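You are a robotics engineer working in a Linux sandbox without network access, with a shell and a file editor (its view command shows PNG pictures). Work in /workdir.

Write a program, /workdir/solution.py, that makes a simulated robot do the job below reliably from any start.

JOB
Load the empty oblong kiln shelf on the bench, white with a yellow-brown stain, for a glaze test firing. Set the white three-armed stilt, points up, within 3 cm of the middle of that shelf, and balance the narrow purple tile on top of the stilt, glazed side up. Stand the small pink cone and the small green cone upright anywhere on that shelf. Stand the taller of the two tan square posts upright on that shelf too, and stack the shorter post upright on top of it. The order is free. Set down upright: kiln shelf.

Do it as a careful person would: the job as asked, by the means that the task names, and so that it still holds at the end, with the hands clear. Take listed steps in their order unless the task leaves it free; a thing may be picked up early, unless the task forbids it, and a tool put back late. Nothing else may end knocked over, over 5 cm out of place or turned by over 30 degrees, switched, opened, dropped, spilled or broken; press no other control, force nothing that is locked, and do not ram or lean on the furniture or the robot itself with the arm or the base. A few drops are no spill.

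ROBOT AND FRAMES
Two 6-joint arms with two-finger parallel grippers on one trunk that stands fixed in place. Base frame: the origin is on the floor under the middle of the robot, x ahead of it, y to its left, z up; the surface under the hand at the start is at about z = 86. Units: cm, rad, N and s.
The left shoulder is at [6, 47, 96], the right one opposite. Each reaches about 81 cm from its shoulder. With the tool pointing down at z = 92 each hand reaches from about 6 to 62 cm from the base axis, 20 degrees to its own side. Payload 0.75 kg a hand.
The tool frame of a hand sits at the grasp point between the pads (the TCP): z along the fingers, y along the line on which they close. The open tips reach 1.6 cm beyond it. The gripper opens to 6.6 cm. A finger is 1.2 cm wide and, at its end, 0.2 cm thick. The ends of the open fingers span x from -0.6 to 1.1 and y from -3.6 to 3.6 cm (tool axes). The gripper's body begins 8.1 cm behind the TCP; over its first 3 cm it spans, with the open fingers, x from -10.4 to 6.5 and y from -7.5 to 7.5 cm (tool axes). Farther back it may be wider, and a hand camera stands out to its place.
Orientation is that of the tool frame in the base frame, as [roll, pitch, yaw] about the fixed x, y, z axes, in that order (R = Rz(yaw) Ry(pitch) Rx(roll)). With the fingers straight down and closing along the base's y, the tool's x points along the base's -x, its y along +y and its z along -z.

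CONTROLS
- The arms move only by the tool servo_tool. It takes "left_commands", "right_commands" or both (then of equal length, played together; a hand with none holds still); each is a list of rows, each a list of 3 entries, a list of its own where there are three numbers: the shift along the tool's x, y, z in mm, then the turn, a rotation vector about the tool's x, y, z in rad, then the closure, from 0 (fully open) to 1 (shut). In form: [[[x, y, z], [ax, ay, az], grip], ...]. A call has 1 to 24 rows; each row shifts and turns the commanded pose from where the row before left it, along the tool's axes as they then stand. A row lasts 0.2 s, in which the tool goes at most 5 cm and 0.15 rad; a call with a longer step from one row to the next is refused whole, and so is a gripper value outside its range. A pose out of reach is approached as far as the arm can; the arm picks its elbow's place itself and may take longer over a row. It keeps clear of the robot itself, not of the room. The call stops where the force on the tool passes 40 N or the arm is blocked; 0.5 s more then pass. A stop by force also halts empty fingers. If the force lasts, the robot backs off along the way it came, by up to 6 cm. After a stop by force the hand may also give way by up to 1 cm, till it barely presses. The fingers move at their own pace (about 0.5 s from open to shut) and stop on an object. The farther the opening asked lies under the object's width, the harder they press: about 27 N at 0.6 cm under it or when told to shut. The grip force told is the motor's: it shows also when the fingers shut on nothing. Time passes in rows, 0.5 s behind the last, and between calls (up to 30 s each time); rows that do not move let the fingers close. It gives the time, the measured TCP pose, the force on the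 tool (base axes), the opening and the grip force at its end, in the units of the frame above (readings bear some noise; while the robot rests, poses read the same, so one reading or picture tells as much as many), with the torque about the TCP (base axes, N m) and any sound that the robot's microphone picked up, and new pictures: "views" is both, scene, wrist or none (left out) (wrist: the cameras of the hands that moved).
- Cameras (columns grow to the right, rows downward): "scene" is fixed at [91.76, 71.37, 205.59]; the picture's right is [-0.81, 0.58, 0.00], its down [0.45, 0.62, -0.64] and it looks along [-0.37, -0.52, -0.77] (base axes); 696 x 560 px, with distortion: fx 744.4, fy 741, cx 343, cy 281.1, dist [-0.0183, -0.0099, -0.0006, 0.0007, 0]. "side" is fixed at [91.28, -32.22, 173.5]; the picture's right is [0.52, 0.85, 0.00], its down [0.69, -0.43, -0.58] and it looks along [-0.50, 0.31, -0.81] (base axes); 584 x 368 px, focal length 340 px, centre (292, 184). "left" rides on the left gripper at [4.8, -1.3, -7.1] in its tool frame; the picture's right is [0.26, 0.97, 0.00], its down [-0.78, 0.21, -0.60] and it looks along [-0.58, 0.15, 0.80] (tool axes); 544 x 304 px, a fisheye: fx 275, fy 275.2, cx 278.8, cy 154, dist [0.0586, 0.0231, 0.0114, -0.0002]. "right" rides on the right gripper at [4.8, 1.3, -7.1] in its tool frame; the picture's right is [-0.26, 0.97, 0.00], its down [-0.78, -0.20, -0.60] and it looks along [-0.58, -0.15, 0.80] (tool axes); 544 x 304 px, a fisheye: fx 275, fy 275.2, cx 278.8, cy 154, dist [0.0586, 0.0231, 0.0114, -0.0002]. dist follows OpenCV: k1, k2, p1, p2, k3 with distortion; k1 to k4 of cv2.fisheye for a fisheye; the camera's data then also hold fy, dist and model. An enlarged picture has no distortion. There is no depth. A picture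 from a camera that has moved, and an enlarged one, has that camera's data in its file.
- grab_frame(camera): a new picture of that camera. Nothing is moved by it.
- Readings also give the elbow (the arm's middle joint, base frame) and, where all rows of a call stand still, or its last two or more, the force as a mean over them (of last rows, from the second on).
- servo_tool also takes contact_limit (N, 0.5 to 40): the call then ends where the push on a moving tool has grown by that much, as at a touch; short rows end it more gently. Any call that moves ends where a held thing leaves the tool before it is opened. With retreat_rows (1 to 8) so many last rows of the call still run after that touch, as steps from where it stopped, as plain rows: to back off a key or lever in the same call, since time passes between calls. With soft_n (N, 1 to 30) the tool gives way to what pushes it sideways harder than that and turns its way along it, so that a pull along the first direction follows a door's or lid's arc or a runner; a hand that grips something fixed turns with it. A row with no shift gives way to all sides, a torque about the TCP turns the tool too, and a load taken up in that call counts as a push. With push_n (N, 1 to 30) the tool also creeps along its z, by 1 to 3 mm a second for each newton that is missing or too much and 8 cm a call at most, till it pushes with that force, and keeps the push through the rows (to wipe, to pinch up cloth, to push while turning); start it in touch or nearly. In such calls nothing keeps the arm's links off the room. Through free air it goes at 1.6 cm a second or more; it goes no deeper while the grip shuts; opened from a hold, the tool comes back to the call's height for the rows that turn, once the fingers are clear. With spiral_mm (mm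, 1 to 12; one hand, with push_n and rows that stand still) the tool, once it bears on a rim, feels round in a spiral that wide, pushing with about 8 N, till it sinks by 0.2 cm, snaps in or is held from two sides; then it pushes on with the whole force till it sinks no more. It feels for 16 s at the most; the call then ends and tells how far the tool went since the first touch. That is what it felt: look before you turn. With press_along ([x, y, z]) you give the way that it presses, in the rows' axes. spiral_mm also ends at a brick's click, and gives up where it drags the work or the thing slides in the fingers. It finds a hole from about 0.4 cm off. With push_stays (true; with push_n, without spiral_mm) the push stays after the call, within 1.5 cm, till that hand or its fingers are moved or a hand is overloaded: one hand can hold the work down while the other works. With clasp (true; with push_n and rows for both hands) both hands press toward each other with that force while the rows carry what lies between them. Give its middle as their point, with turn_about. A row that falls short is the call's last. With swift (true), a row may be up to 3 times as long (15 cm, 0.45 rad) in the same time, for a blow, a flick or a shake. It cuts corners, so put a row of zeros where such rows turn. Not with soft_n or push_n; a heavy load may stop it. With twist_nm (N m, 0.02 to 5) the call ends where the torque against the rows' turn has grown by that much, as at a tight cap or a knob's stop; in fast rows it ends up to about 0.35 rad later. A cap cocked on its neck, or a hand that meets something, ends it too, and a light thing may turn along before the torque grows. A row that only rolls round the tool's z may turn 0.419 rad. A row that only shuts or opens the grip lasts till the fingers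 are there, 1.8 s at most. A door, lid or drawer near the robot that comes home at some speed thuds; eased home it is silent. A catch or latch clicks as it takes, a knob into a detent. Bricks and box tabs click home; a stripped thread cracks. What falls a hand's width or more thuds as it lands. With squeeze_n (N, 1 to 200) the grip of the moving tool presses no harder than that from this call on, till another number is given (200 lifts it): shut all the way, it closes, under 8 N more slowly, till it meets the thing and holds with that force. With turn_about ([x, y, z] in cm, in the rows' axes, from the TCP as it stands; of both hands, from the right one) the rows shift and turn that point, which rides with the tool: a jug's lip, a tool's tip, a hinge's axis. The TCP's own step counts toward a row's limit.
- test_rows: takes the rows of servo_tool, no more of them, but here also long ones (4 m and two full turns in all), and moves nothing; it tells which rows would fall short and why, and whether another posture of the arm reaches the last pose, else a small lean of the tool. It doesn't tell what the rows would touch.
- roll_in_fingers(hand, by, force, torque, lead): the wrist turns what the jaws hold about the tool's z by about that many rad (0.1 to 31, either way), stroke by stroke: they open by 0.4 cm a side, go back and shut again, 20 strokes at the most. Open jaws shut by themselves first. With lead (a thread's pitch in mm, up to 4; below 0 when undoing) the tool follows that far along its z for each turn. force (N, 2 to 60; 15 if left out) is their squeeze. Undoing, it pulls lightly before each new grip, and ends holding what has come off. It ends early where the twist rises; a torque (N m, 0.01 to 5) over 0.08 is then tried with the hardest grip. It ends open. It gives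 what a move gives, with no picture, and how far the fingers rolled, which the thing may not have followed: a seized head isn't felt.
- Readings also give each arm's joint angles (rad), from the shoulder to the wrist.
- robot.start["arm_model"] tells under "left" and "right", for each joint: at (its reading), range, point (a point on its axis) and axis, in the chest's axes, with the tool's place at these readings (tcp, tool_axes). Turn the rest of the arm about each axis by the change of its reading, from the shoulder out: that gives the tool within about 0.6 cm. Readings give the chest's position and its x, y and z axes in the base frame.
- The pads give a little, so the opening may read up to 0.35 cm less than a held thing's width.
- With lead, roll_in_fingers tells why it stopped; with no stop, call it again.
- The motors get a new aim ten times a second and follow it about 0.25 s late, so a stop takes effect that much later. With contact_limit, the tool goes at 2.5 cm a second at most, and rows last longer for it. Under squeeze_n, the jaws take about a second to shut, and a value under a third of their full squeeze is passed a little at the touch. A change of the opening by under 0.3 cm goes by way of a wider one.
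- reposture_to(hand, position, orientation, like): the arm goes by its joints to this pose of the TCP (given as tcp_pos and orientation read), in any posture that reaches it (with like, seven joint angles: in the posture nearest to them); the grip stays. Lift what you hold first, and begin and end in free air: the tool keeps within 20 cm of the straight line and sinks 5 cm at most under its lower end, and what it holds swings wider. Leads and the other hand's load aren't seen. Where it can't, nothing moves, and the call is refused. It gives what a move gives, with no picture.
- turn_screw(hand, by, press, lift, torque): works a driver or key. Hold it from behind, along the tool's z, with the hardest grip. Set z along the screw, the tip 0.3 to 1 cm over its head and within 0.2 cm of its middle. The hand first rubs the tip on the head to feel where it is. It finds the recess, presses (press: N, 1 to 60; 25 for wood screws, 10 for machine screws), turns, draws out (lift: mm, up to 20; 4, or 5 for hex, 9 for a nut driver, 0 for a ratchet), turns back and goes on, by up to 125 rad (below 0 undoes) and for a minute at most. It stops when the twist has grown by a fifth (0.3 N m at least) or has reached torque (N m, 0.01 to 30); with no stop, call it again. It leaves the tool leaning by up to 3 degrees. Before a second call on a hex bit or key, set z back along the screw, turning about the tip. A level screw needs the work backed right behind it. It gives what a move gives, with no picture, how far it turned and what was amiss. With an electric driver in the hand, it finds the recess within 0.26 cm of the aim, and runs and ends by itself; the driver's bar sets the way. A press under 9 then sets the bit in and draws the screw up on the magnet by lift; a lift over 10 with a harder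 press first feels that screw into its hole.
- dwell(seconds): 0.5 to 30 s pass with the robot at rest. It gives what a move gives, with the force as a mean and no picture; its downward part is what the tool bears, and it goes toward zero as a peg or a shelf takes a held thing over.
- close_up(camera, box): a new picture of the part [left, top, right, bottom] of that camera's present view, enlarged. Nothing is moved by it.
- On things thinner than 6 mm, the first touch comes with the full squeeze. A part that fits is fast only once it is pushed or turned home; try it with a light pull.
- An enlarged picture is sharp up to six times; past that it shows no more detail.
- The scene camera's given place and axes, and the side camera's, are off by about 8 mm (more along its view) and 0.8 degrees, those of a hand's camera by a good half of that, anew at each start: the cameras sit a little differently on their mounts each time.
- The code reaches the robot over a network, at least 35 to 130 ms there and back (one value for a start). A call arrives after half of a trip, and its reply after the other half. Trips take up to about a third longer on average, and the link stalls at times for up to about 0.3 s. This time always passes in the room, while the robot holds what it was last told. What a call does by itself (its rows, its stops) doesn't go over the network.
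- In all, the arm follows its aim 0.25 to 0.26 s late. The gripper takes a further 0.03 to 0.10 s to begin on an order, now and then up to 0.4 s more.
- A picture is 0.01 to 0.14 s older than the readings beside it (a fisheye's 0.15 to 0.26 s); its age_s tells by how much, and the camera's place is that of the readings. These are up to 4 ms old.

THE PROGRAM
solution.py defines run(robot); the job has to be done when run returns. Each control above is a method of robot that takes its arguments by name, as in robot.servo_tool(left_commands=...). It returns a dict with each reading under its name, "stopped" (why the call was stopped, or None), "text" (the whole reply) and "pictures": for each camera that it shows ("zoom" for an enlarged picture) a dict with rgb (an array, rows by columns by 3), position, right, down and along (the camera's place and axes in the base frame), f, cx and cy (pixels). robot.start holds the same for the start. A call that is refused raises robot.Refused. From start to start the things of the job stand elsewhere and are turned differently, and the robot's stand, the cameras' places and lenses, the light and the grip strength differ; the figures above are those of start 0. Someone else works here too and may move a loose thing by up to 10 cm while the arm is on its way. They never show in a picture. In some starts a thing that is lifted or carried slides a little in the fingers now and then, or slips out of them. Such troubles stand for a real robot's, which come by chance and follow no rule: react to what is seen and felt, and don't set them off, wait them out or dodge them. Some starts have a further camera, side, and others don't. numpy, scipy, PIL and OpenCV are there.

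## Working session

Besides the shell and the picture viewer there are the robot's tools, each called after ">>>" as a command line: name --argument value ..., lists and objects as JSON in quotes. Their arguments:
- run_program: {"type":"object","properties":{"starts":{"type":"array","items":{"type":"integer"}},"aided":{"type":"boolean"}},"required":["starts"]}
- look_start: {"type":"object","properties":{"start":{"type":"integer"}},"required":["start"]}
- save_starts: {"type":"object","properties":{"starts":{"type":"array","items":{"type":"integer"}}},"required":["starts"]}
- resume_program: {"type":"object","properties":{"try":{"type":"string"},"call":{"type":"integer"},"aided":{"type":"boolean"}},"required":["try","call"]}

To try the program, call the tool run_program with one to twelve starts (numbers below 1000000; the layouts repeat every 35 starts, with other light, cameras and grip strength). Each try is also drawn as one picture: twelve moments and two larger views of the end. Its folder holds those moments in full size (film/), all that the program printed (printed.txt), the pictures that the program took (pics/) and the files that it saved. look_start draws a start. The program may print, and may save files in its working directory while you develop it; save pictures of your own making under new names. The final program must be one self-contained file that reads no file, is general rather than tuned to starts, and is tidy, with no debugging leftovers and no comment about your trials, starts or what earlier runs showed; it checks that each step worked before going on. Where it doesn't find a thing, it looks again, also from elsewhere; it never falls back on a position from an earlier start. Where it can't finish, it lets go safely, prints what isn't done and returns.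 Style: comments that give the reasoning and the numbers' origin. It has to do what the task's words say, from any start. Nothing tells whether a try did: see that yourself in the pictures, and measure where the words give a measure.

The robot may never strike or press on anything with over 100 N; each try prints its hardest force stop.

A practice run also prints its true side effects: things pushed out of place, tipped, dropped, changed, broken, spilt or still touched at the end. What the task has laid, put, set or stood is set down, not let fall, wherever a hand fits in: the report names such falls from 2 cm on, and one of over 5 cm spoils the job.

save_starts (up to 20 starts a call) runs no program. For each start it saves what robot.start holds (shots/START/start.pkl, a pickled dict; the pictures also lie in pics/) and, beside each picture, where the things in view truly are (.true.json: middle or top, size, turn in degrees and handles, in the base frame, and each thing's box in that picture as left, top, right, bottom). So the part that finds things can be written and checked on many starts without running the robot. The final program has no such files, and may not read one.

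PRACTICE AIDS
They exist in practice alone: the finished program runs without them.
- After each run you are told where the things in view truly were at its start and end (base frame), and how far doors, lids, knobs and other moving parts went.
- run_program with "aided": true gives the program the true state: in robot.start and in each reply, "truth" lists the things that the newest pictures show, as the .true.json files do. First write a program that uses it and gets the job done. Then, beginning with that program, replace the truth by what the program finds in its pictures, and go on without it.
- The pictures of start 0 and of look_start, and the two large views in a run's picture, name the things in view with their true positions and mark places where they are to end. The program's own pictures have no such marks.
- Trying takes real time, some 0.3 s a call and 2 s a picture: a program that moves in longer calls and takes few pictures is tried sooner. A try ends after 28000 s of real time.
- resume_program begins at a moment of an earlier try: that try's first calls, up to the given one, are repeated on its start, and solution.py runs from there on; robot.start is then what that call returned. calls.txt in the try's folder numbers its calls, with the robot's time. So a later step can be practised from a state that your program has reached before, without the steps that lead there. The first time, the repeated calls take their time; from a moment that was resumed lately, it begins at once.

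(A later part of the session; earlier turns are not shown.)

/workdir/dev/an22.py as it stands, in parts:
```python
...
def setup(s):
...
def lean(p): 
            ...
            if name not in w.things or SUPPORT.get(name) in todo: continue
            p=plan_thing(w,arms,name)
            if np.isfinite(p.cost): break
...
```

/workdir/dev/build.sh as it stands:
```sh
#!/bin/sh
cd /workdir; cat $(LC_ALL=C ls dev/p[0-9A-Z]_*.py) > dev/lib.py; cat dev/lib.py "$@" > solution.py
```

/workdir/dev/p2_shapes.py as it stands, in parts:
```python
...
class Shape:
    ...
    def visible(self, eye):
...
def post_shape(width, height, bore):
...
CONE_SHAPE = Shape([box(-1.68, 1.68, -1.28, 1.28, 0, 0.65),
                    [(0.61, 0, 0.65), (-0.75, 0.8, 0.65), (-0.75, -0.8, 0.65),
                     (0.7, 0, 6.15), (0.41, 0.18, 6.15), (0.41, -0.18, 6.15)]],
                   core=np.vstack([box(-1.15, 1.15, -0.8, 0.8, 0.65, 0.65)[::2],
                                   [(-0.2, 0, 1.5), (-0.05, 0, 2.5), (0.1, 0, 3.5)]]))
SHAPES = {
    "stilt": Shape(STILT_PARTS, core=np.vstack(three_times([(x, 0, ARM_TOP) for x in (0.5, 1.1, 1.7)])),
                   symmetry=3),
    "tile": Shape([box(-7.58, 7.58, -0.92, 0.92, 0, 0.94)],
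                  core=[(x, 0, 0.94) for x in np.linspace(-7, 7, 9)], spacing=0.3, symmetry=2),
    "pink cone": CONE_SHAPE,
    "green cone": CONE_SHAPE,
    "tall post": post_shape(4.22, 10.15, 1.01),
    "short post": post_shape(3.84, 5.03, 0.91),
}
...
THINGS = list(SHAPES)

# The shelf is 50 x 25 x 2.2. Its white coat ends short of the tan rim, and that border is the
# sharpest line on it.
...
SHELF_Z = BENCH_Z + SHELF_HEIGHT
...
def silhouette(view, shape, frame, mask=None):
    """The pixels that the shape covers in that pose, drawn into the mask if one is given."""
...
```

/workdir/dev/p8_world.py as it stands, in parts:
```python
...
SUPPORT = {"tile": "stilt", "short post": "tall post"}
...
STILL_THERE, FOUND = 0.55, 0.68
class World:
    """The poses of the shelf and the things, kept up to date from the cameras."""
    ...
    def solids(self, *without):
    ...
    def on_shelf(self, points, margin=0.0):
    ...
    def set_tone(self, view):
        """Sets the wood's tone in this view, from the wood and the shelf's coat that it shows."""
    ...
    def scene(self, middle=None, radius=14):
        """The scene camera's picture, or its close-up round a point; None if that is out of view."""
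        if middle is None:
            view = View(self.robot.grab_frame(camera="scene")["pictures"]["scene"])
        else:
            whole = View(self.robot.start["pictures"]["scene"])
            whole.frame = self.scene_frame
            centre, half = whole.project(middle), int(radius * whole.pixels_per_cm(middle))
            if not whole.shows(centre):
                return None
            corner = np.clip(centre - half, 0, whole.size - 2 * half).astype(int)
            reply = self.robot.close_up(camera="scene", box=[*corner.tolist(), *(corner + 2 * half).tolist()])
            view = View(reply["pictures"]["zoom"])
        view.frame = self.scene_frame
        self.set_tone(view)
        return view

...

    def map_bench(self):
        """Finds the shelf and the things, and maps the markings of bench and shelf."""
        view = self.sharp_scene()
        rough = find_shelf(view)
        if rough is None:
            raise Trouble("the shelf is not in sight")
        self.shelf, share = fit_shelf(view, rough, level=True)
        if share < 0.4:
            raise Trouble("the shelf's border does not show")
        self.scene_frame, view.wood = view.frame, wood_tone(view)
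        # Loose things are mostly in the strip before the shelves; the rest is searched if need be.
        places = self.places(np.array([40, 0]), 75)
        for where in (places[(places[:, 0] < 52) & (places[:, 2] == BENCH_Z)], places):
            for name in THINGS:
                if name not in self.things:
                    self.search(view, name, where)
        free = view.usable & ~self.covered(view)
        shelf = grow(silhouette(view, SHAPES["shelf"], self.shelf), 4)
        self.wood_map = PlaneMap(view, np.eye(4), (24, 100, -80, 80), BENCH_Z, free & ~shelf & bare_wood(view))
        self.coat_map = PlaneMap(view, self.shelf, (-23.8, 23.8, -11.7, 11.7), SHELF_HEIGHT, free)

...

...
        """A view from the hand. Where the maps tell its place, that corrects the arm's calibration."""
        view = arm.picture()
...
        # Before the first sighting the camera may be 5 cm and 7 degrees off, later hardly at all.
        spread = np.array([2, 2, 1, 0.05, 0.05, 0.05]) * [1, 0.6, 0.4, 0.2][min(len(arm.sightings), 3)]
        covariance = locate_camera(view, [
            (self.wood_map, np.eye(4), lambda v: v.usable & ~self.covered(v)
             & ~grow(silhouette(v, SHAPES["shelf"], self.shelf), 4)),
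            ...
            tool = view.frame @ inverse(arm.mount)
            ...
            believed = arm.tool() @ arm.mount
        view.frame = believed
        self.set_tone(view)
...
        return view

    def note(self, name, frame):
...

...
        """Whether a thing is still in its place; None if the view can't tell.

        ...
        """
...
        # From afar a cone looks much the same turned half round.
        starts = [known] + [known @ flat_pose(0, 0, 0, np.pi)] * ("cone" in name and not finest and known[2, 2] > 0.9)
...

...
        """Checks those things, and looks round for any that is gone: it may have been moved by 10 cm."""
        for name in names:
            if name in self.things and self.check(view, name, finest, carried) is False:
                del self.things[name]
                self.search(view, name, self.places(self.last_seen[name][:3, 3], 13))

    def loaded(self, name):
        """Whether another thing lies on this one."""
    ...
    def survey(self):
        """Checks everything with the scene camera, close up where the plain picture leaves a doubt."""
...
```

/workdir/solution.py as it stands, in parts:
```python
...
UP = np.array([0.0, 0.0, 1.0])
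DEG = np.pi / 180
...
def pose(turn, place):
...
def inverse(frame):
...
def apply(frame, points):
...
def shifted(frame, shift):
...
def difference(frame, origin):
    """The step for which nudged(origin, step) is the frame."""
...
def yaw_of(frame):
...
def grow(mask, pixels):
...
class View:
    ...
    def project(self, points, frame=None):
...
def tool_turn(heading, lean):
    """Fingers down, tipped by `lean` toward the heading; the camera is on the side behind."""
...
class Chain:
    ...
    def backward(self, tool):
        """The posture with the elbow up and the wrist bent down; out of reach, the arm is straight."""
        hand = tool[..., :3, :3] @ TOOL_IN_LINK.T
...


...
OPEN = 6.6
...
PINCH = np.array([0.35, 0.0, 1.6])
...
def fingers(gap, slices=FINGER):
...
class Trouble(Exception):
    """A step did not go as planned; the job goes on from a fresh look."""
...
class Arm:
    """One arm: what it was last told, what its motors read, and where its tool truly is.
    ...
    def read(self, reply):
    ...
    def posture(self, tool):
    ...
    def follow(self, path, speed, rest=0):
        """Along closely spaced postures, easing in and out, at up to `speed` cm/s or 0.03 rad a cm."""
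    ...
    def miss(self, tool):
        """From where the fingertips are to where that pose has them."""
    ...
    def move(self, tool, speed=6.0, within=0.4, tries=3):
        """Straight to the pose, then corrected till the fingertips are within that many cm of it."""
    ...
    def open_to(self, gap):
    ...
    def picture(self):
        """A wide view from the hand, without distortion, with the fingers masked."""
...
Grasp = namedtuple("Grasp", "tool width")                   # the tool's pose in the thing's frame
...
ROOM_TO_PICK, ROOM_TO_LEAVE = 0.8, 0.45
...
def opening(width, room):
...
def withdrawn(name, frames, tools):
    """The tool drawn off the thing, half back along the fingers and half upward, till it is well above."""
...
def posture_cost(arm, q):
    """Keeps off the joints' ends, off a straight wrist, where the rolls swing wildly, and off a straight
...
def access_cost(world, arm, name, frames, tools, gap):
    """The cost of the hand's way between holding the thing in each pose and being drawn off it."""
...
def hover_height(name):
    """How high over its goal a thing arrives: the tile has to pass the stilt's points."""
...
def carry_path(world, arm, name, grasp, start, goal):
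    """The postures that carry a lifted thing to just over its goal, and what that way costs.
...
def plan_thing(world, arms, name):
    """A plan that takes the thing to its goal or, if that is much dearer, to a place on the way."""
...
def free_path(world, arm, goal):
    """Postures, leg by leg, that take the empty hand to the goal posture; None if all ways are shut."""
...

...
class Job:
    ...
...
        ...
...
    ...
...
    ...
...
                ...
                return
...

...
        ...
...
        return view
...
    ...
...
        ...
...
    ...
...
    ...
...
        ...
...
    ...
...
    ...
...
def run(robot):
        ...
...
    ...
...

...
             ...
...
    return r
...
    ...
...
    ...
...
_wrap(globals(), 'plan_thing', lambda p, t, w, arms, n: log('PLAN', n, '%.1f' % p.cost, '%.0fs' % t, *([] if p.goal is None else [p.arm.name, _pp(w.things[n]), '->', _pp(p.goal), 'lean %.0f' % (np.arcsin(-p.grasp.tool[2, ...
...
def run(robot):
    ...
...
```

```bash
cd /workdir
python - <<'EOF'
p='dev/p2_shapes.py'; s=open(p).read()
s=s.replace('''    "tall post": post_shape(4.22, 10.15, 1.01),
    "short post": post_shape(3.84, 5.03, 0.91),
    "pink cone": CONE_SHAPE,
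    "green cone": CONE_SHAPE,
}
THINGS = list(SHAPES)
''','''    "pink cone": CONE_SHAPE,
    "green cone": CONE_SHAPE,
    "tall post": post_shape(4.22, 10.15, 1.01),
    "short post": post_shape(3.84, 5.03, 0.91),
}
# The order of work: the far middle first, and the stack last, so that no arm has to pass it.
THINGS = list(SHAPES)
''')
open(p,'w').write(s)
EOF
cat > dev/pA_job.py <<'EOF'
# ---------------------------------------------------------------------------
# The job
# ---------------------------------------------------------------------------

TRAVEL_SPEED, CARRY_SPEED = 22.0, 11.0      # cm/s
# Between the fingers a thing can slide along the tool's x and z and swing about its y, little else.
IN_THE_HAND = [0.8, 0.15, 0.8, 0.03, 0.25, 0.03]
# Vantage points high over the strip of loose things: reach, bearing inward, heading beside it, lean.
VANTAGES = [(38, 0.75, 0, 0.2), (45, 0.95, -0.9, 0.5), (58, 0.6, 0.2, 0.6), (44, 0.3, 0.8, 0.3),
            (52, 1.05, 0, 0.3), (33, 0.2, 0, 0), (33, 1.15, -0.6, 0)]


def vantage(arm, reach, bearing, heading, lean, height=106):
    """The posture with the tool that far out from the shoulder; angles count toward the other arm."""
    inward = -np.sign(arm.chain.shoulder[1])
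    place = arm.chain.shoulder[:2] + reach * np.array([np.cos(bearing), inward * np.sin(bearing)])
    return arm.chain.backward(pose(tool_turn(inward * (bearing + heading), lean), [*place, height]))


def parked(arm):
    """High and to the side, short of the bench's edge, where the arm hides nothing."""
    return vantage(arm, 27, -1.0, 0, 0, 116)


class Job:
    def __init__(self, robot):
        self.world = World(robot)
        self.arms = [Arm(robot, "left"), Arm(robot, "right")]
        self.held = None        # the plan for the thing in the hand

    def travel(self, arm, goal):
        legs = free_path(self.world, arm, goal)
        if legs is None:
            raise Trouble(f"the {arm.name} arm has no free way")
        for leg in legs:
            arm.follow(leg, TRAVEL_SPEED)

    def park(self, arm):
        """Up and in first, then round."""
        goal = parked(arm)
        if np.abs(arm.q - goal).max() > 0.15:
            drawn_in = np.r_[arm.q[0], goal[1:]]
            if self.world.shelf is None:
                arm.follow(np.linspace(arm.q, drawn_in, 20), TRAVEL_SPEED)
            else:
                self.travel(arm, drawn_in)
            arm.follow(np.linspace(arm.q, goal, 20), TRAVEL_SPEED)

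    def calibrate(self, arm):
        """Looks from high up till three postures have told the arm's errors."""
        arm.open_to(OPEN)
        for place in VANTAGES:
            self.travel(arm, vantage(arm, *place))
            self.world.look(arm)
            if len(arm.sightings) >= 3:
                return
        raise Trouble(f"the {arm.name} hand's camera can't tell where it is")

    def watch(self, arm):
        """A look from the hand, which corrects the things near it. Any that has been moved is trouble."""
        world = self.world
        view = world.look(arm, self.held)
        before = dict(world.things)
        near = [name for name, frame in before.items() if np.linalg.norm((frame - arm.tool())[:2, 3]) < 14]
        world.refresh(view, [name for name in near if not world.loaded(name)])
        for name in near:
            if name not in world.things or np.linalg.norm((world.things[name] - before[name])[:3, 3]) > 1.2:
                raise Trouble(f"the {name} is not where it was")
        return view

    def opening_for(self, arm, name, frame, grasp):
        """As wide as the neighbours allow, so that a hand that strays doesn't brush the thing."""
        def cost(room):
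            return access_cost(self.world, arm, name, frame, (frame @ grasp.tool)[None], opening(grasp.width, room))[0]
        return opening(grasp.width, min((ROOM_TO_LEAVE, ROOM_TO_PICK, 1.2), key=lambda room: cost(room) + 1 / room))

    def pick(self, plan):
        world, arm, name, grasp = self.world, plan.arm, plan.name, plan.grasp

        def short_of(distance):
            tool = world.things[name] @ grasp.tool
            way = (withdrawn(name, world.things[name], tool) - tool)[:3, 3]
            return shifted(tool, way * min(distance / np.linalg.norm(way), 1))

        self.travel(arm, arm.posture(short_of(np.inf)))
        self.watch(arm)
        arm.open_to(self.opening_for(arm, name, world.things[name], grasp))
        arm.move(short_of(np.inf))
        arm.move(short_of(1.8), within=0.25)
        self.watch(arm)
        arm.move(short_of(0), 3.0, 0.12, 4)
        tool = arm.tool()
        arm.open_to(0)
        # The pads give by up to 0.35 cm.
        if not -0.5 < arm.gap - grasp.width < 0.3:
            raise Trouble(f"the fingers did not close on the {name}")
        self.held = plan._replace(grasp=Grasp(inverse(world.things.pop(name)) @ tool, grasp.width))
        arm.move(shifted(tool, hover_height(name) * UP), 4.0)

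    def in_hand(self):
        """Where the held thing is."""
        return self.held.arm.tool() @ inverse(self.held.grasp.tool)

    def watch_held(self):
        """Like watch, and sees how the thing now sits in the fingers."""
        arm, name, grasp = self.held.arm, self.held.name, self.held.grasp
        view = self.watch(arm)
        frame, quality, _ = fit_thing(view, name, self.in_hand(), (), IN_THE_HAND, arm.tool() @ pose(np.eye(3), PINCH))
        if quality > STILL_THERE:
            self.held = self.held._replace(grasp=Grasp(inverse(frame) @ arm.tool(), grasp.width))
        self.world.last_seen[name] = self.in_hand()

    def put(self):
        world, arm, name = self.world, self.held.arm, self.held.name
        self.watch_held()
        goal = self.held.goal
        path, _ = carry_path(world, arm, name, self.held.grasp, self.in_hand(), goal)
        if path is None:
            raise Trouble(f"there is no way for the {name}")
        # A goal on another thing follows that thing as the pictures correct it.
        support = SUPPORT.get(name) if goal[2, 3] > SHELF_Z + 0.5 else None
        seat = goal if support is None else inverse(world.things[support]) @ goal

        def over(height):
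            place = seat if support is None else world.things[support] @ seat
            return shifted(place, height * UP) @ self.held.grasp.tool

        arm.follow(path, CARRY_SPEED, 2)
        self.watch_held()
        arm.move(over(hover_height(name)), within=0.2)
        if support is not None:
            self.watch_held()
        arm.move(over(0.5), 3.0, 0.15)
        arm.move(over(-0.06), 1.5, 0.1, 2)
        grasp, frame = self.held.grasp, over(0) @ inverse(self.held.grasp.tool)
        arm.open_to(self.opening_for(arm, name, frame, grasp))
        self.held = None
        world.note(name, frame)
        arm.move(withdrawn(name, frame, arm.tool()), 5.0, 1.0)
        self.watch(arm)

    def done(self, name):
        world = self.world
        if name not in world.things or world.things[name][2, 2] < np.cos(5 * DEG):
            return False
        place = world.things[name][:3, 3]
        if name in SUPPORT:
            support = SUPPORT[name]
            return (self.done(support) and world.loaded(support)
                    and np.linalg.norm((place - world.things[support][:3, 3])[:2]) < 1.2)
        if name == "stilt":
            # The middle of its outline is 0.6 cm off its hub, and that too must be within the 3 cm.
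            return np.linalg.norm((place - world.shelf[:3, 3])[:2]) < 2.2
        return bool(world.on_shelf(place, 2.2)) and abs(place[2] - SHELF_Z) < 0.5

    def next_plan(self):
        for name in THINGS:
            if name in self.world.things and not self.done(name) and (name not in SUPPORT or self.done(SUPPORT[name])):
                plan = plan_thing(self.world, self.arms, name)
                if np.isfinite(plan.cost):
                    return plan
        return None

    def step(self):
        """Does the next thing that is to be done; False if there is none."""
        if self.held is not None:
            self.put()
            return True
        for arm in self.arms:
            self.park(arm)
        if self.world.wood_map is None:
            self.world.map_bench()
        for arm in self.arms:
            if len(arm.sightings) < 3:
                self.calibrate(arm)
                self.park(arm)
        self.world.survey()
        plan = self.next_plan()
        if plan is not None:
            self.pick(plan)
        return plan is not None

    def recover(self):
        """After trouble: keeps a thing that is still held, else opens the hand and raises it."""
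        if self.held is not None and self.held.arm.gap < self.held.grasp.width - 0.6:
            self.world.last_seen[self.held.name] = self.in_hand()
            self.held = None
        for arm in self.arms:
            if self.held is None and apply(arm.tool(), PINCH)[2] < 102:
                if arm.grip == 1:
                    arm.open_to(min(arm.gap + 1.6, OPEN))
                way = UP - arm.tool()[:3, 2]
                arm.move(shifted(arm.tool(), 6 * way / way[2]), 5.0, 1.0)


def run(robot):
    job = Job(robot)
    troubles = 0
    while troubles < 6:
        try:
            if not job.step():
                break
        except Trouble as trouble:
            print(f"Looking again, as {trouble}.")
            troubles += 1
            job.recover()
    left = [name for name in THINGS if not job.done(name)]
    print("Not done: " + ", ".join(left) + "." if left else "The shelf is loaded.")
EOF
python - <<'EOF'
p='/workdir/dev/p8_world.py'; s=open(p).read()
s=s.replace('''    def look(self, arm):
        """A view from the hand. Where the maps tell its place, that corrects the arm's calibration."""
        view = arm.picture()
        believed = view.frame
''','''    def look(self, arm, held=None):
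        """A view from the hand. Where the maps tell its place, that corrects the arm's calibration."""
        view = arm.picture()
        believed, usable = view.frame, view.usable
        if held is not None:
            view.usable = usable & ~grow(silhouette(view, SHAPES[held.name], arm.tool() @ inverse(held.grasp.tool)), 8)
''')
s=s.replace('''        view.frame = believed
        self.set_tone(view)
        return view
''','''        view.frame = believed
        self.set_tone(view)
        view.usable = usable
        return view
''')
s=s.replace('''    def check(self, view, name, finest=0.0):''','''    def check(self, view, name, finest=0.0, carried=()):''')
s=s.replace("known, others = self.things[name], self.solids(name)\n","known, others = self.things[name], self.solids(name) + list(carried)\n")
s=s.replace("def refresh(self, view, names, finest=0.0):","def refresh(self, view, names, finest=0.0, carried=()):")
s=s.replace("self.check(view, name, finest) is False:\n                del","self.check(view, name, finest, carried) is False:\n                del")
open(p,'w').write(s)
p='/workdir/dev/pA_job.py'; s=open(p).read()
s=s.replace('''        world.refresh(view, [name for name in near if not world.loaded(name)])
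''','''        carried = [] if self.held is None else [(SHAPES[self.held.name], self.in_hand())]
        world.refresh(view, [name for name in near if not world.loaded(name)], carried=carried)
''')
open(p,'w').write(s)
EOF
cat > dev/dbg.py <<'EOF'


# ======== development logging (not part of the final program) ========
import pickle, time, traceback, os
_LOG = open('log.txt', 'w'); _T0 = time.time(); _S = dict(t=0.0, truth={}, n=0, calls=0, pics=0, job=None)
_NAMES = {'kiln stilt': 'stilt', 'liner tile': 'tile', 'firing cone': 'pink cone', 'guard cone': 'green cone', 'kiln post': 'tall post', 'short kiln post': 'short post', 'half kiln shelf': 'shelf'}
np.set_printoptions(precision=2, suppress=True, linewidth=200)
def log(*a):
    print('%6.1f' % _S['t'], *a, file=_LOG, flush=True)
class _Spy:
    def __init__(self, robot): self.r = robot; self.start = robot.start; self.Refused = robot.Refused; self.see(robot.start)
    def see(self, r):
        _S['t'] = r.get('time_s', _S['t'])
        for t in r.get('truth') or []:
            if t['name'] in _NAMES:
                n = _NAMES[t['name']]; c = np.array(t.get('centre', t.get('top'))); old = _S['truth'].get(n)
                if old is None or np.abs(c - old[0]).max() > 0.15 or abs(t.get('yaw', 0) - old[1]) > 2:
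                    log('      TRUTH', n, c, {k: v for k, v in t.items() if k not in ('name', 'centre', 'box', 'size', 'top')})
                    _S['truth'][n] = (c, t.get('yaw', 0))
    def __getattr__(self, k):
        def f(**kw):
            r = getattr(self.r, k)(**kw); _S['calls'] += 1; _S['pics'] += len(r.get('pictures') or {}); self.see(r)
            if r.get('stopped') or 'out of reach' in r['text'] or 'sound' in r['text'].lower():
                log('  CALL', _S['calls'], k, repr(r['text'][:900]))
            return r
        return f
def _wrap(obj, name, after):
    old = getattr(obj, name) if not isinstance(obj, dict) else obj[name]
    def new(*a, **k):
        t = time.process_time(); r = old(*a, **k); after(r, time.process_time() - t, *a, **k); return r
    if isinstance(obj, dict): obj[name] = new
    else: setattr(obj, name, new)
def _draw(view, shape, frame, im, col):
    p = view.project(apply(frame, shape.points[shape.visible(apply(inverse(frame), view.frame[:3, 3]))]))
    for q in p.clip(-1e4, 1e4): cv2.circle(im, (int(q[0] * 8), int(q[1] * 8)), 6, col, -1, cv2.LINE_AA, 3)
def _keep(view, tag):
    job = _S['job']; _S['n'] += 1
    d = dict(rgb=cv2.imencode('.png', view.rgb.clip(0, 255).astype(np.uint8))[1], usable=np.packbits(view.usable), frame=view.frame, focal=view.focal, centre=view.centre, lens=view.lens, dist=view.dist, wood=view.wood,
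             things=dict(job.world.things), shelf=job.world.shelf, tag=tag, call=_S['calls'],
             held=None if job.held is None else (job.held.name, job.in_hand(), job.held.arm.tool()))
    pickle.dump(d, open('v%03d.pkl' % _S['n'], 'wb')); return 'v%03d' % _S['n']
def _pp(f): return '(%.2f %.2f %.2f y%.0f%s)' % (*f[:3, 3], yaw_of(f) / DEG, '' if f[2, 2] > 0.9999 else ' t%.1f' % (np.arccos(min(f[2, 2], 1)) / DEG))
_oc = Arm.calibrate
def _cal(self, tool, cov):
    d = difference(tool, self.tool()); _oc(self, tool, cov)
    _S['cal'] = 'was off %s %s deg sd %.2f' % (d[:3], d[3:] / DEG, np.sqrt(np.trace(cov[:3, :3])))
Arm.calibrate = _cal
_wrap(World, 'look', lambda v, t, w, arm, *a: log('  look', arm.name, _keep(v, 'look'), 'c%d' % _S['calls'], _S.pop('cal', 'NOT LOCATED'), '' if arm.mount is not None else 'NO MOUNT'))
_wrap(World, 'scene', lambda v, t, w, *a: v is not None and log('  scene', _keep(v, 'scene'), 'c%d' % _S['calls'], *a))
_wrap(World, 'map_bench', lambda r, t, w: log('map %.0fs' % t, 'shelf', _pp(w.shelf), *[n + _pp(f) for n, f in w.things.items()]))
_wrap(World, 'search', lambda r, t, w, v, n, p: log('   search', n, r and _pp(w.things[n]), '%.1fs' % t))
_ofit = fit_thing
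def fit_thing(view, name, frame, *a, **k):
    r = _ofit(view, name, frame, *a, **k); _S['fit'] = max(_S.get('fit', (0, 0)), (r[1], r[2])); return r
_ochk = World.check
def _chk(self, view, name, *a, **k):
    old = self.things[name]; _S.pop('fit', None); r = _ochk(self, view, name, *a, **k); new = self.things[name]; d = difference(new, old)
    if r is not True or view.lens is None or np.abs(d).max() > 0: log('   check', name, r, 'q%.2f s%.2f' % _S['fit'], d[:3], '%.1f' % (d[5] / DEG))
    return r
World.check = _chk
_owh = Job.watch_held
def _wh(self):
    old = self.held.grasp.tool; _owh(self); new = self.held.grasp.tool; P = pose(np.eye(3), PINCH)
    d = difference(inverse(P) @ inverse(new) @ old @ P, np.eye(4))
    log('   in hand q%.2f s%.2f' % _S['fit'], d[:3], d[3:] / DEG, 'gap', self.held.arm.gap, _pp(self.in_hand()))
Job.watch_held = _wh
_wrap(Job, 'watch', lambda *a: _S.pop('fit', None))
_omv = Arm.move
def _mv(self, tool, *a, **k):
    c = _S['calls']; _omv(self, tool, *a, **k)
    log('  move', self.name, apply(tool, PINCH), 'miss', self.miss(tool), '%.1f deg' % (np.linalg.norm(difference(tool, self.tool())[3:]) / DEG), 'calls', _S['calls'] - c, 'lead', (self.lead * 1000).round())
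Arm.move = _mv
_ofo = Arm.follow
def _fo(self, path, speed, rest=0):
    _ofo(self, path, speed, rest)
    if speed > 8: log('  follow', self.name, speed, 'miss', self.miss(self.tool(path[-1])), 'q', self.q)
    else: log('    first miss', self.miss(self.tool(path[-1])))
Arm.follow = _fo
_wrap(Arm, 'open_to', lambda r, t, arm, g: log('  gap', g, '->', arm.gap, 'c%d' % _S['calls']))
_wrap(globals(), 'plan_thing', lambda p, t, w, arms, n: log('PLAN', n, '%.1f' % p.cost, '%.0fs' % t, *([] if p.goal is None else [p.arm.name, _pp(w.things[n]), '->', _pp(p.goal), 'lean %.0f' % (np.arcsin(-p.grasp.tool[2, 0]) / DEG), 'at', apply(p.grasp.tool, PINCH), 'c%d' % _S['calls']])))
_oinit = Job.__init__
def _init(self, robot): _S['job'] = self; _oinit(self, robot)
Job.__init__ = _init
_otr = Trouble.__init__
def _tr(self, *a): log('TROUBLE', *a, 'c%d' % _S['calls']); _otr(self, *a)
Trouble.__init__ = _tr
_run = run
def run(robot):
    try: _run(_Spy(robot))
    except Exception:
        log(traceback.format_exc()); print(traceback.format_exc()[-700:])
    w = _S['job'].world
    if w.shelf is not None: log('END shelf', _pp(w.shelf), *[n + _pp(f) for n, f in w.things.items()])
    print('sim %.0f real %.0f cpu %.0f calls %d pics %d' % (_S['t'], time.time() - _T0, time.process_time(), _S['calls'], _S['pics']))
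EOF
dev/build.sh dev/dbg.py && python -c "import ast;ast.parse(open('solution.py').read())" && python - <<'EOF'
import sys; sys.path.insert(0,'/workdir/dev')
from an22 import *
w,arms=setup(1)
for a in arms:
    for v in VANTAGES: q=vantage(a,*v); print(a.name,v,q,posture_cost(a,q),a.tool(q)[:3,3])
    print(parked(a),a.tool(parked(a))[:3,3])
EOF
```

```text
left (38, 0.75, 0, 0.2) [ 0.75 -0.06  1.66  0.    1.35 -0.  ] 9.925433173837109e-34 [ 33.8  21.1 106. ]
left (45, 0.95, -0.9, 0.5) [ 1.14  0.13  1.49 -0.46  1.3   1.16] 0.19781803334818063 [ 32.18  10.4  106.  ]
left (58, 0.6, 0.2, 0.6) [ 0.55  0.39  1.14  0.16  1.03 -0.29] 0.05166229059975168 [ 53.87  14.25 106.  ]
left (44, 0.3, 0.8, 0.3) [ 0.19  0.14  1.42  0.24  1.39 -0.93] 0.10285136382359639 [ 48.03  34.   106.  ]
left (52, 1.05, 0, 0.3) [1.05 0.36 1.1  0.   1.38 0.  ] 0.2108129522277753 [ 31.87   1.89 106.  ]
left (33, 0.2, 0, 0) [ 0.2  -0.1   1.68  0.    1.55 -0.  ] 2.7732400809554977e-34 [ 38.34  40.44 106.  ]
left (33, 1.15, -0.6, 0) [ 1.15 -0.1   1.68 -0.    1.55  0.6 ] 0.036 [ 19.48  16.88 106.  ]
[-1.   -0.24  1.5  -0.    1.89  0.  ] [ 20.59  69.72 116.  ]
right (38, 0.75, 0, 0.2) [ 0.75 -0.06  1.66 -0.    1.35  0.  ] 2.0449715916058052e-35 [ 33.8 -21.1 106. ]
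right (45, 0.95, -0.9, 0.5) [ 1.14  0.13  1.49 -0.46  1.3   1.16] 0.1978370721392419 [ 32.18 -10.4  106.  ]
right (58, 0.6, 0.2, 0.6) [ 0.55  0.39  1.14  0.16  1.03 -0.29] 0.05257702634087581 [ 53.87 -14.25 106.  ]
right (44, 0.3, 0.8, 0.3) [ 0.19  0.14  1.42  0.24  1.39 -0.93] 0.1028578173242152 [ 48.03 -34.   106.  ]
right (52, 1.05, 0, 0.3) [1.05 0.36 1.1  0.   1.38 0.  ] 0.21184023038269095 [ 31.87  -1.89 106.  ]
right (33, 0.2, 0, 0) [ 0.2  -0.1   1.68  0.    1.55 -0.  ] 2.962371773174071e-34 [ 38.34 -40.44 106.  ]
right (33, 1.15, -0.6, 0) [ 1.15 -0.1   1.68 -0.    1.55  0.6 ] 0.036 [ 19.48 -16.88 106.  ]
[-1.   -0.24  1.5  -0.    1.89  0.  ] [ 20.59 -69.72 116.  ]
```

>>> run_program --starts '[1,19,26,30]' --aided true

```text
start 1: the program ran to its end; ended at 247 s after 130 calls; force stops 0; side effects: none; picture: runs/008_start1/film.png
truly, at the start (base frame, cm): kiln stilt middle [29.1, 19.0, 87.2], turned 2.0 degrees; half kiln shelf top [53.3, 13.3, 88.2], turned -88.0 degrees; liner tile middle [27.0, -0.4, 86.5], turned 92.0 degrees; firing cone middle [28.7, -15.6, 87.1], turned 47.0 degrees; guard cone middle [35.7, -26.4, 87.1], turned -45.0 degrees; kiln post middle [32.1, 32.3, 91.1], turned -27.0 degrees; short kiln post middle [37.2, 43.0, 88.5], turned 96.0 degrees; firing cone tip middle [28.8, -15.5, 89.5], turned to 0.0 degrees (shut 0.0, open 95.0); guard cone tip middle [35.8, -26.5, 89.5], turned to 0.0 degrees (shut 0.0, open 95.0); half kiln shelf middle [53.3, 13.3, 87.1], turned -88.0 degrees
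truly, at the end (base frame, cm): kiln stilt middle [52.9, 12.7, 89.4], turned -74.0 degrees; half kiln shelf top [53.3, 13.3, 88.2], turned -88.0 degrees; liner tile middle [53.3, 13.8, 89.9], turned 137.0 degrees; firing cone middle [28.7, -15.6, 87.1], turned 47.0 degrees; guard cone middle [35.7, -26.4, 87.1], turned -45.0 degrees; kiln post middle [32.1, 32.3, 91.1], turned -27.0 degrees; short kiln post middle [37.2, 43.0, 88.5], turned 96.0 degrees
truly, parts that move: firing cone tip turns from 0 (shut) to 95 (open) degrees: 0 at the start, 0 to 0 on the way, 0 at the end; guard cone tip turns from 0 (shut) to 95 (open) degrees: 0 at the start, 0 to 0 on the way, 0 at the end
Looking again, as the left arm has no free way.
Looking again, as the right arm has no free way.
Looking again, as the right arm has no free way.
Looking again, as the right arm has no free way.
Looking again, as the right arm has no free way.
Looking again, as the right arm has no free way.
Not done: pink cone, green cone, tall post, short post.
sim 243 real 296 cpu 45 calls 130 pics 33

start 19: the program ran to its end; ended at 111 s after 56 calls; force stops 0; side effects: none; picture: runs/008_start19/film.png
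truly, at the start (base frame, cm): kiln stilt middle [34.9, 24.3, 87.2], turned 59.0 degrees; half kiln shelf top [59.4, 25.3, 88.2], turned -87.0 degrees; liner tile middle [40.1, 2.0, 86.5], turned -83.0 degrees; firing cone middle [25.1, 15.6, 87.1], turned 167.0 degrees; guard cone middle [37.0, -12.4, 87.1], turned 82.0 degrees; kiln post middle [39.0, 36.8, 91.1], turned 169.0 degrees; short kiln post middle [36.6, 47.1, 88.5], turned 81.0 degrees; square tile middle [57.0, 62.0, 86.5], turned -96.0 degrees; firing cone tip middle [25.0, 15.6, 89.5], turned to 0.0 degrees (shut 0.0, open 95.0); half kiln shelf middle [59.4, 25.3, 87.1], turned -87.0 degrees; sponge middle [71.0, 60.0, 87.6]; guard cone tip middle [37.1, -12.3, 89.5], turned to 0.0 degrees (shut 0.0, open 95.0)
truly, at the end (base frame, cm): kiln stilt middle [34.9, 24.3, 87.2], turned 59.0 degrees; half kiln shelf top [59.4, 25.3, 88.2], turned -87.0 degrees; liner tile middle [40.1, 2.0, 86.5], turned -83.0 degrees; firing cone middle [25.1, 15.6, 87.1], turned 167.0 degrees; guard cone middle [37.0, -12.4, 87.1], turned 82.0 degrees; kiln post middle [39.0, 36.8, 91.1], turned 169.0 degrees; short kiln post middle [36.6, 47.1, 88.5], turned 81.0 degrees
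truly, parts that move: firing cone tip turns from 0 (shut) to 95 (open) degrees: 0 at the start, 0 to 0 on the way, 0 at the end; guard cone tip turns from 0 (shut) to 95 (open) degrees: 0 at the start, 0 to 0 on the way, 0 at the end
Looking again, as the left arm has no free way.
Looking again, as the right arm has no free way.
Looking again, as the left arm has no free way.
Looking again, as the left arm has no free way.
Looking again, as the left arm has no free way.
Looking again, as the left arm has no free way.
Not done: stilt, tile, pink cone, green cone, tall post, short post.
sim 107 real 160 cpu 29 calls 56 pics 20

start 26: the program ran to its end; ended at 121 s after 58 calls; force stops 0; side effects: none; picture: runs/008_start26/film.png
truly, at the start (base frame, cm): kiln stilt middle [26.7, -4.5, 87.2], turned -26.0 degrees; half kiln shelf top [57.2, -6.3, 88.2], turned -77.0 degrees; liner tile middle [36.1, -12.9, 86.5], turned 87.0 degrees; firing cone middle [27.9, -19.2, 87.1], turned 29.0 degrees; guard cone middle [32.8, -35.2, 87.1], turned 15.0 degrees; kiln post middle [33.8, 9.0, 91.1], turned 15.0 degrees; short kiln post middle [31.7, 26.9, 88.5], turned -56.0 degrees; firing cone tip middle [27.9, -19.1, 89.5], turned to 0.0 degrees (shut 0.0, open 95.0); guard cone tip middle [32.9, -35.2, 89.5], turned to 0.0 degrees (shut 0.0, open 95.0); half kiln shelf middle [57.2, -6.3, 87.1], turned -77.0 degrees
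truly, at the end (base frame, cm): kiln stilt middle [26.7, -4.5, 87.2], turned -26.0 degrees; half kiln shelf top [57.2, -6.3, 88.2], turned -77.0 degrees; liner tile middle [36.1, -12.9, 86.5], turned 87.0 degrees; firing cone middle [27.9, -19.2, 87.1], turned 29.0 degrees; guard cone middle [32.8, -35.2, 87.1], turned 15.0 degrees; kiln post middle [33.8, 9.0, 91.1], turned 15.0 degrees; short kiln post middle [31.7, 26.9, 88.5], turned -56.0 degrees; kitchen scale tare button middle [54.4, 69.5, 87.9], slid to -0.0 (shut 0.0, open 0.2)
truly, parts that move: firing cone tip turns from 0 (shut) to 95 (open) degrees: 0 at the start, 0 to 0 on the way, 0 at the end; guard cone tip turns from 0 (shut) to 95 (open) degrees: 0 at the start, 0 to 0 on the way, 0 at the end; kitchen scale tare button slides from 0 (shut) to 2 (open) mm: -0 at the start, -0 to -0 on the way, -0 at the end
Looking again, as the left arm has no free way.
Looking again, as the right arm has no free way.
Looking again, as the right arm has no free way.
Looking again, as the right arm has no free way.
Looking again, as the right arm has no free way.
Looking again, as the right arm has no free way.
Not done: stilt, tile, pink cone, green cone, tall post, short post.
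sim 116 real 168 cpu 28 calls 58 pics 20

start 30: the program ran to its end; ended at 199 s after 100 calls; force stops 0; side effects: none; picture: runs/008_start30/film.png
truly, at the start (base frame, cm): kiln stilt middle [27.2, 5.2, 87.2], turned 168.0 degrees; half kiln shelf top [54.6, 11.4, 88.2], turned -76.0 degrees; liner tile middle [32.9, -5.0, 86.5], turned -90.0 degrees; firing cone middle [26.9, -10.5, 87.1], turned 157.0 degrees; guard cone middle [25.2, -31.6, 87.1], turned 108.0 degrees; kiln post middle [31.5, 22.3, 91.1], turned 148.0 degrees; short kiln post middle [26.1, 33.5, 88.5], turned 1.0 degrees; firing cone tip middle [26.8, -10.4, 89.5], turned to 0.0 degrees (shut 0.0, open 95.0); guard cone tip middle [25.2, -31.5, 89.5], turned to 0.0 degrees (shut 0.0, open 95.0); half kiln shelf middle [54.6, 11.4, 87.1], turned -76.0 degrees
truly, at the end (base frame, cm): kiln stilt middle [54.3, 12.0, 89.4], turned 121.0 degrees; half kiln shelf top [54.6, 11.4, 88.2], turned -76.0 degrees; liner tile middle [32.9, -5.0, 86.5], turned -90.0 degrees; firing cone middle [26.9, -10.5, 87.1], turned 157.0 degrees; guard cone middle [25.2, -31.6, 87.1], turned 108.0 degrees; kiln post middle [31.5, 22.3, 91.1], turned 148.0 degrees; short kiln post middle [26.1, 33.5, 88.5], turned 1.0 degrees; firing cone tip middle [26.8, -10.4, 89.5], turned to 0.0 degrees (shut 0.0, open 95.0); half kiln shelf middle [54.6, 11.4, 87.1], turned -76.0 degrees; guard cone tip middle [25.2, -31.5, 89.5], turned to 0.0 degrees (shut 0.0, open 95.0)
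truly, parts that move: firing cone tip turns from 0 (shut) to 95 (open) degrees: 0 at the start, 0 to 0 on the way, 0 at the end; guard cone tip turns from 0 (shut) to 95 (open) degrees: 0 at the start, 0 to 0 on the way, 0 at the end
Looking again, as the left arm has no free way.
Looking again, as the right arm has no free way.
est, carried) is False:
                               ~~~~~~~~~~^^^^^^^^^^^^^^^^^^^^^^^^^^^^^
  File "solution.py", line 1842, in _chk
    old = self.things[name]; _S.pop('fit', None); r = _ochk(self, view, name, *a, **k); new = self.things[name]; d = difference(new, old)
                                                      ~~~~~^^^^^^^^^^^^^^^^^^^^^^^^^^^
  File "solution.py", line 1159, in check
    starts = [known] + [known @ flat_pose(0, 0, 0, np.pi)] * ("cone" in name and not finest and known[2, 2] > 0.9)
                       ~~~~~~~~~~~~~~~~~~~~~~~~~~~~~~~~~~~~^~~~~~~~~~~~~~~~~~~~~~~~~~~~~~~~~~~~~~~~~~~~~~~~~~~~~~~
TypeError: can't multiply sequence by non-int of type 'numpy.bool'

sim 198 real 240 cpu 35 calls 100 pics 24
```

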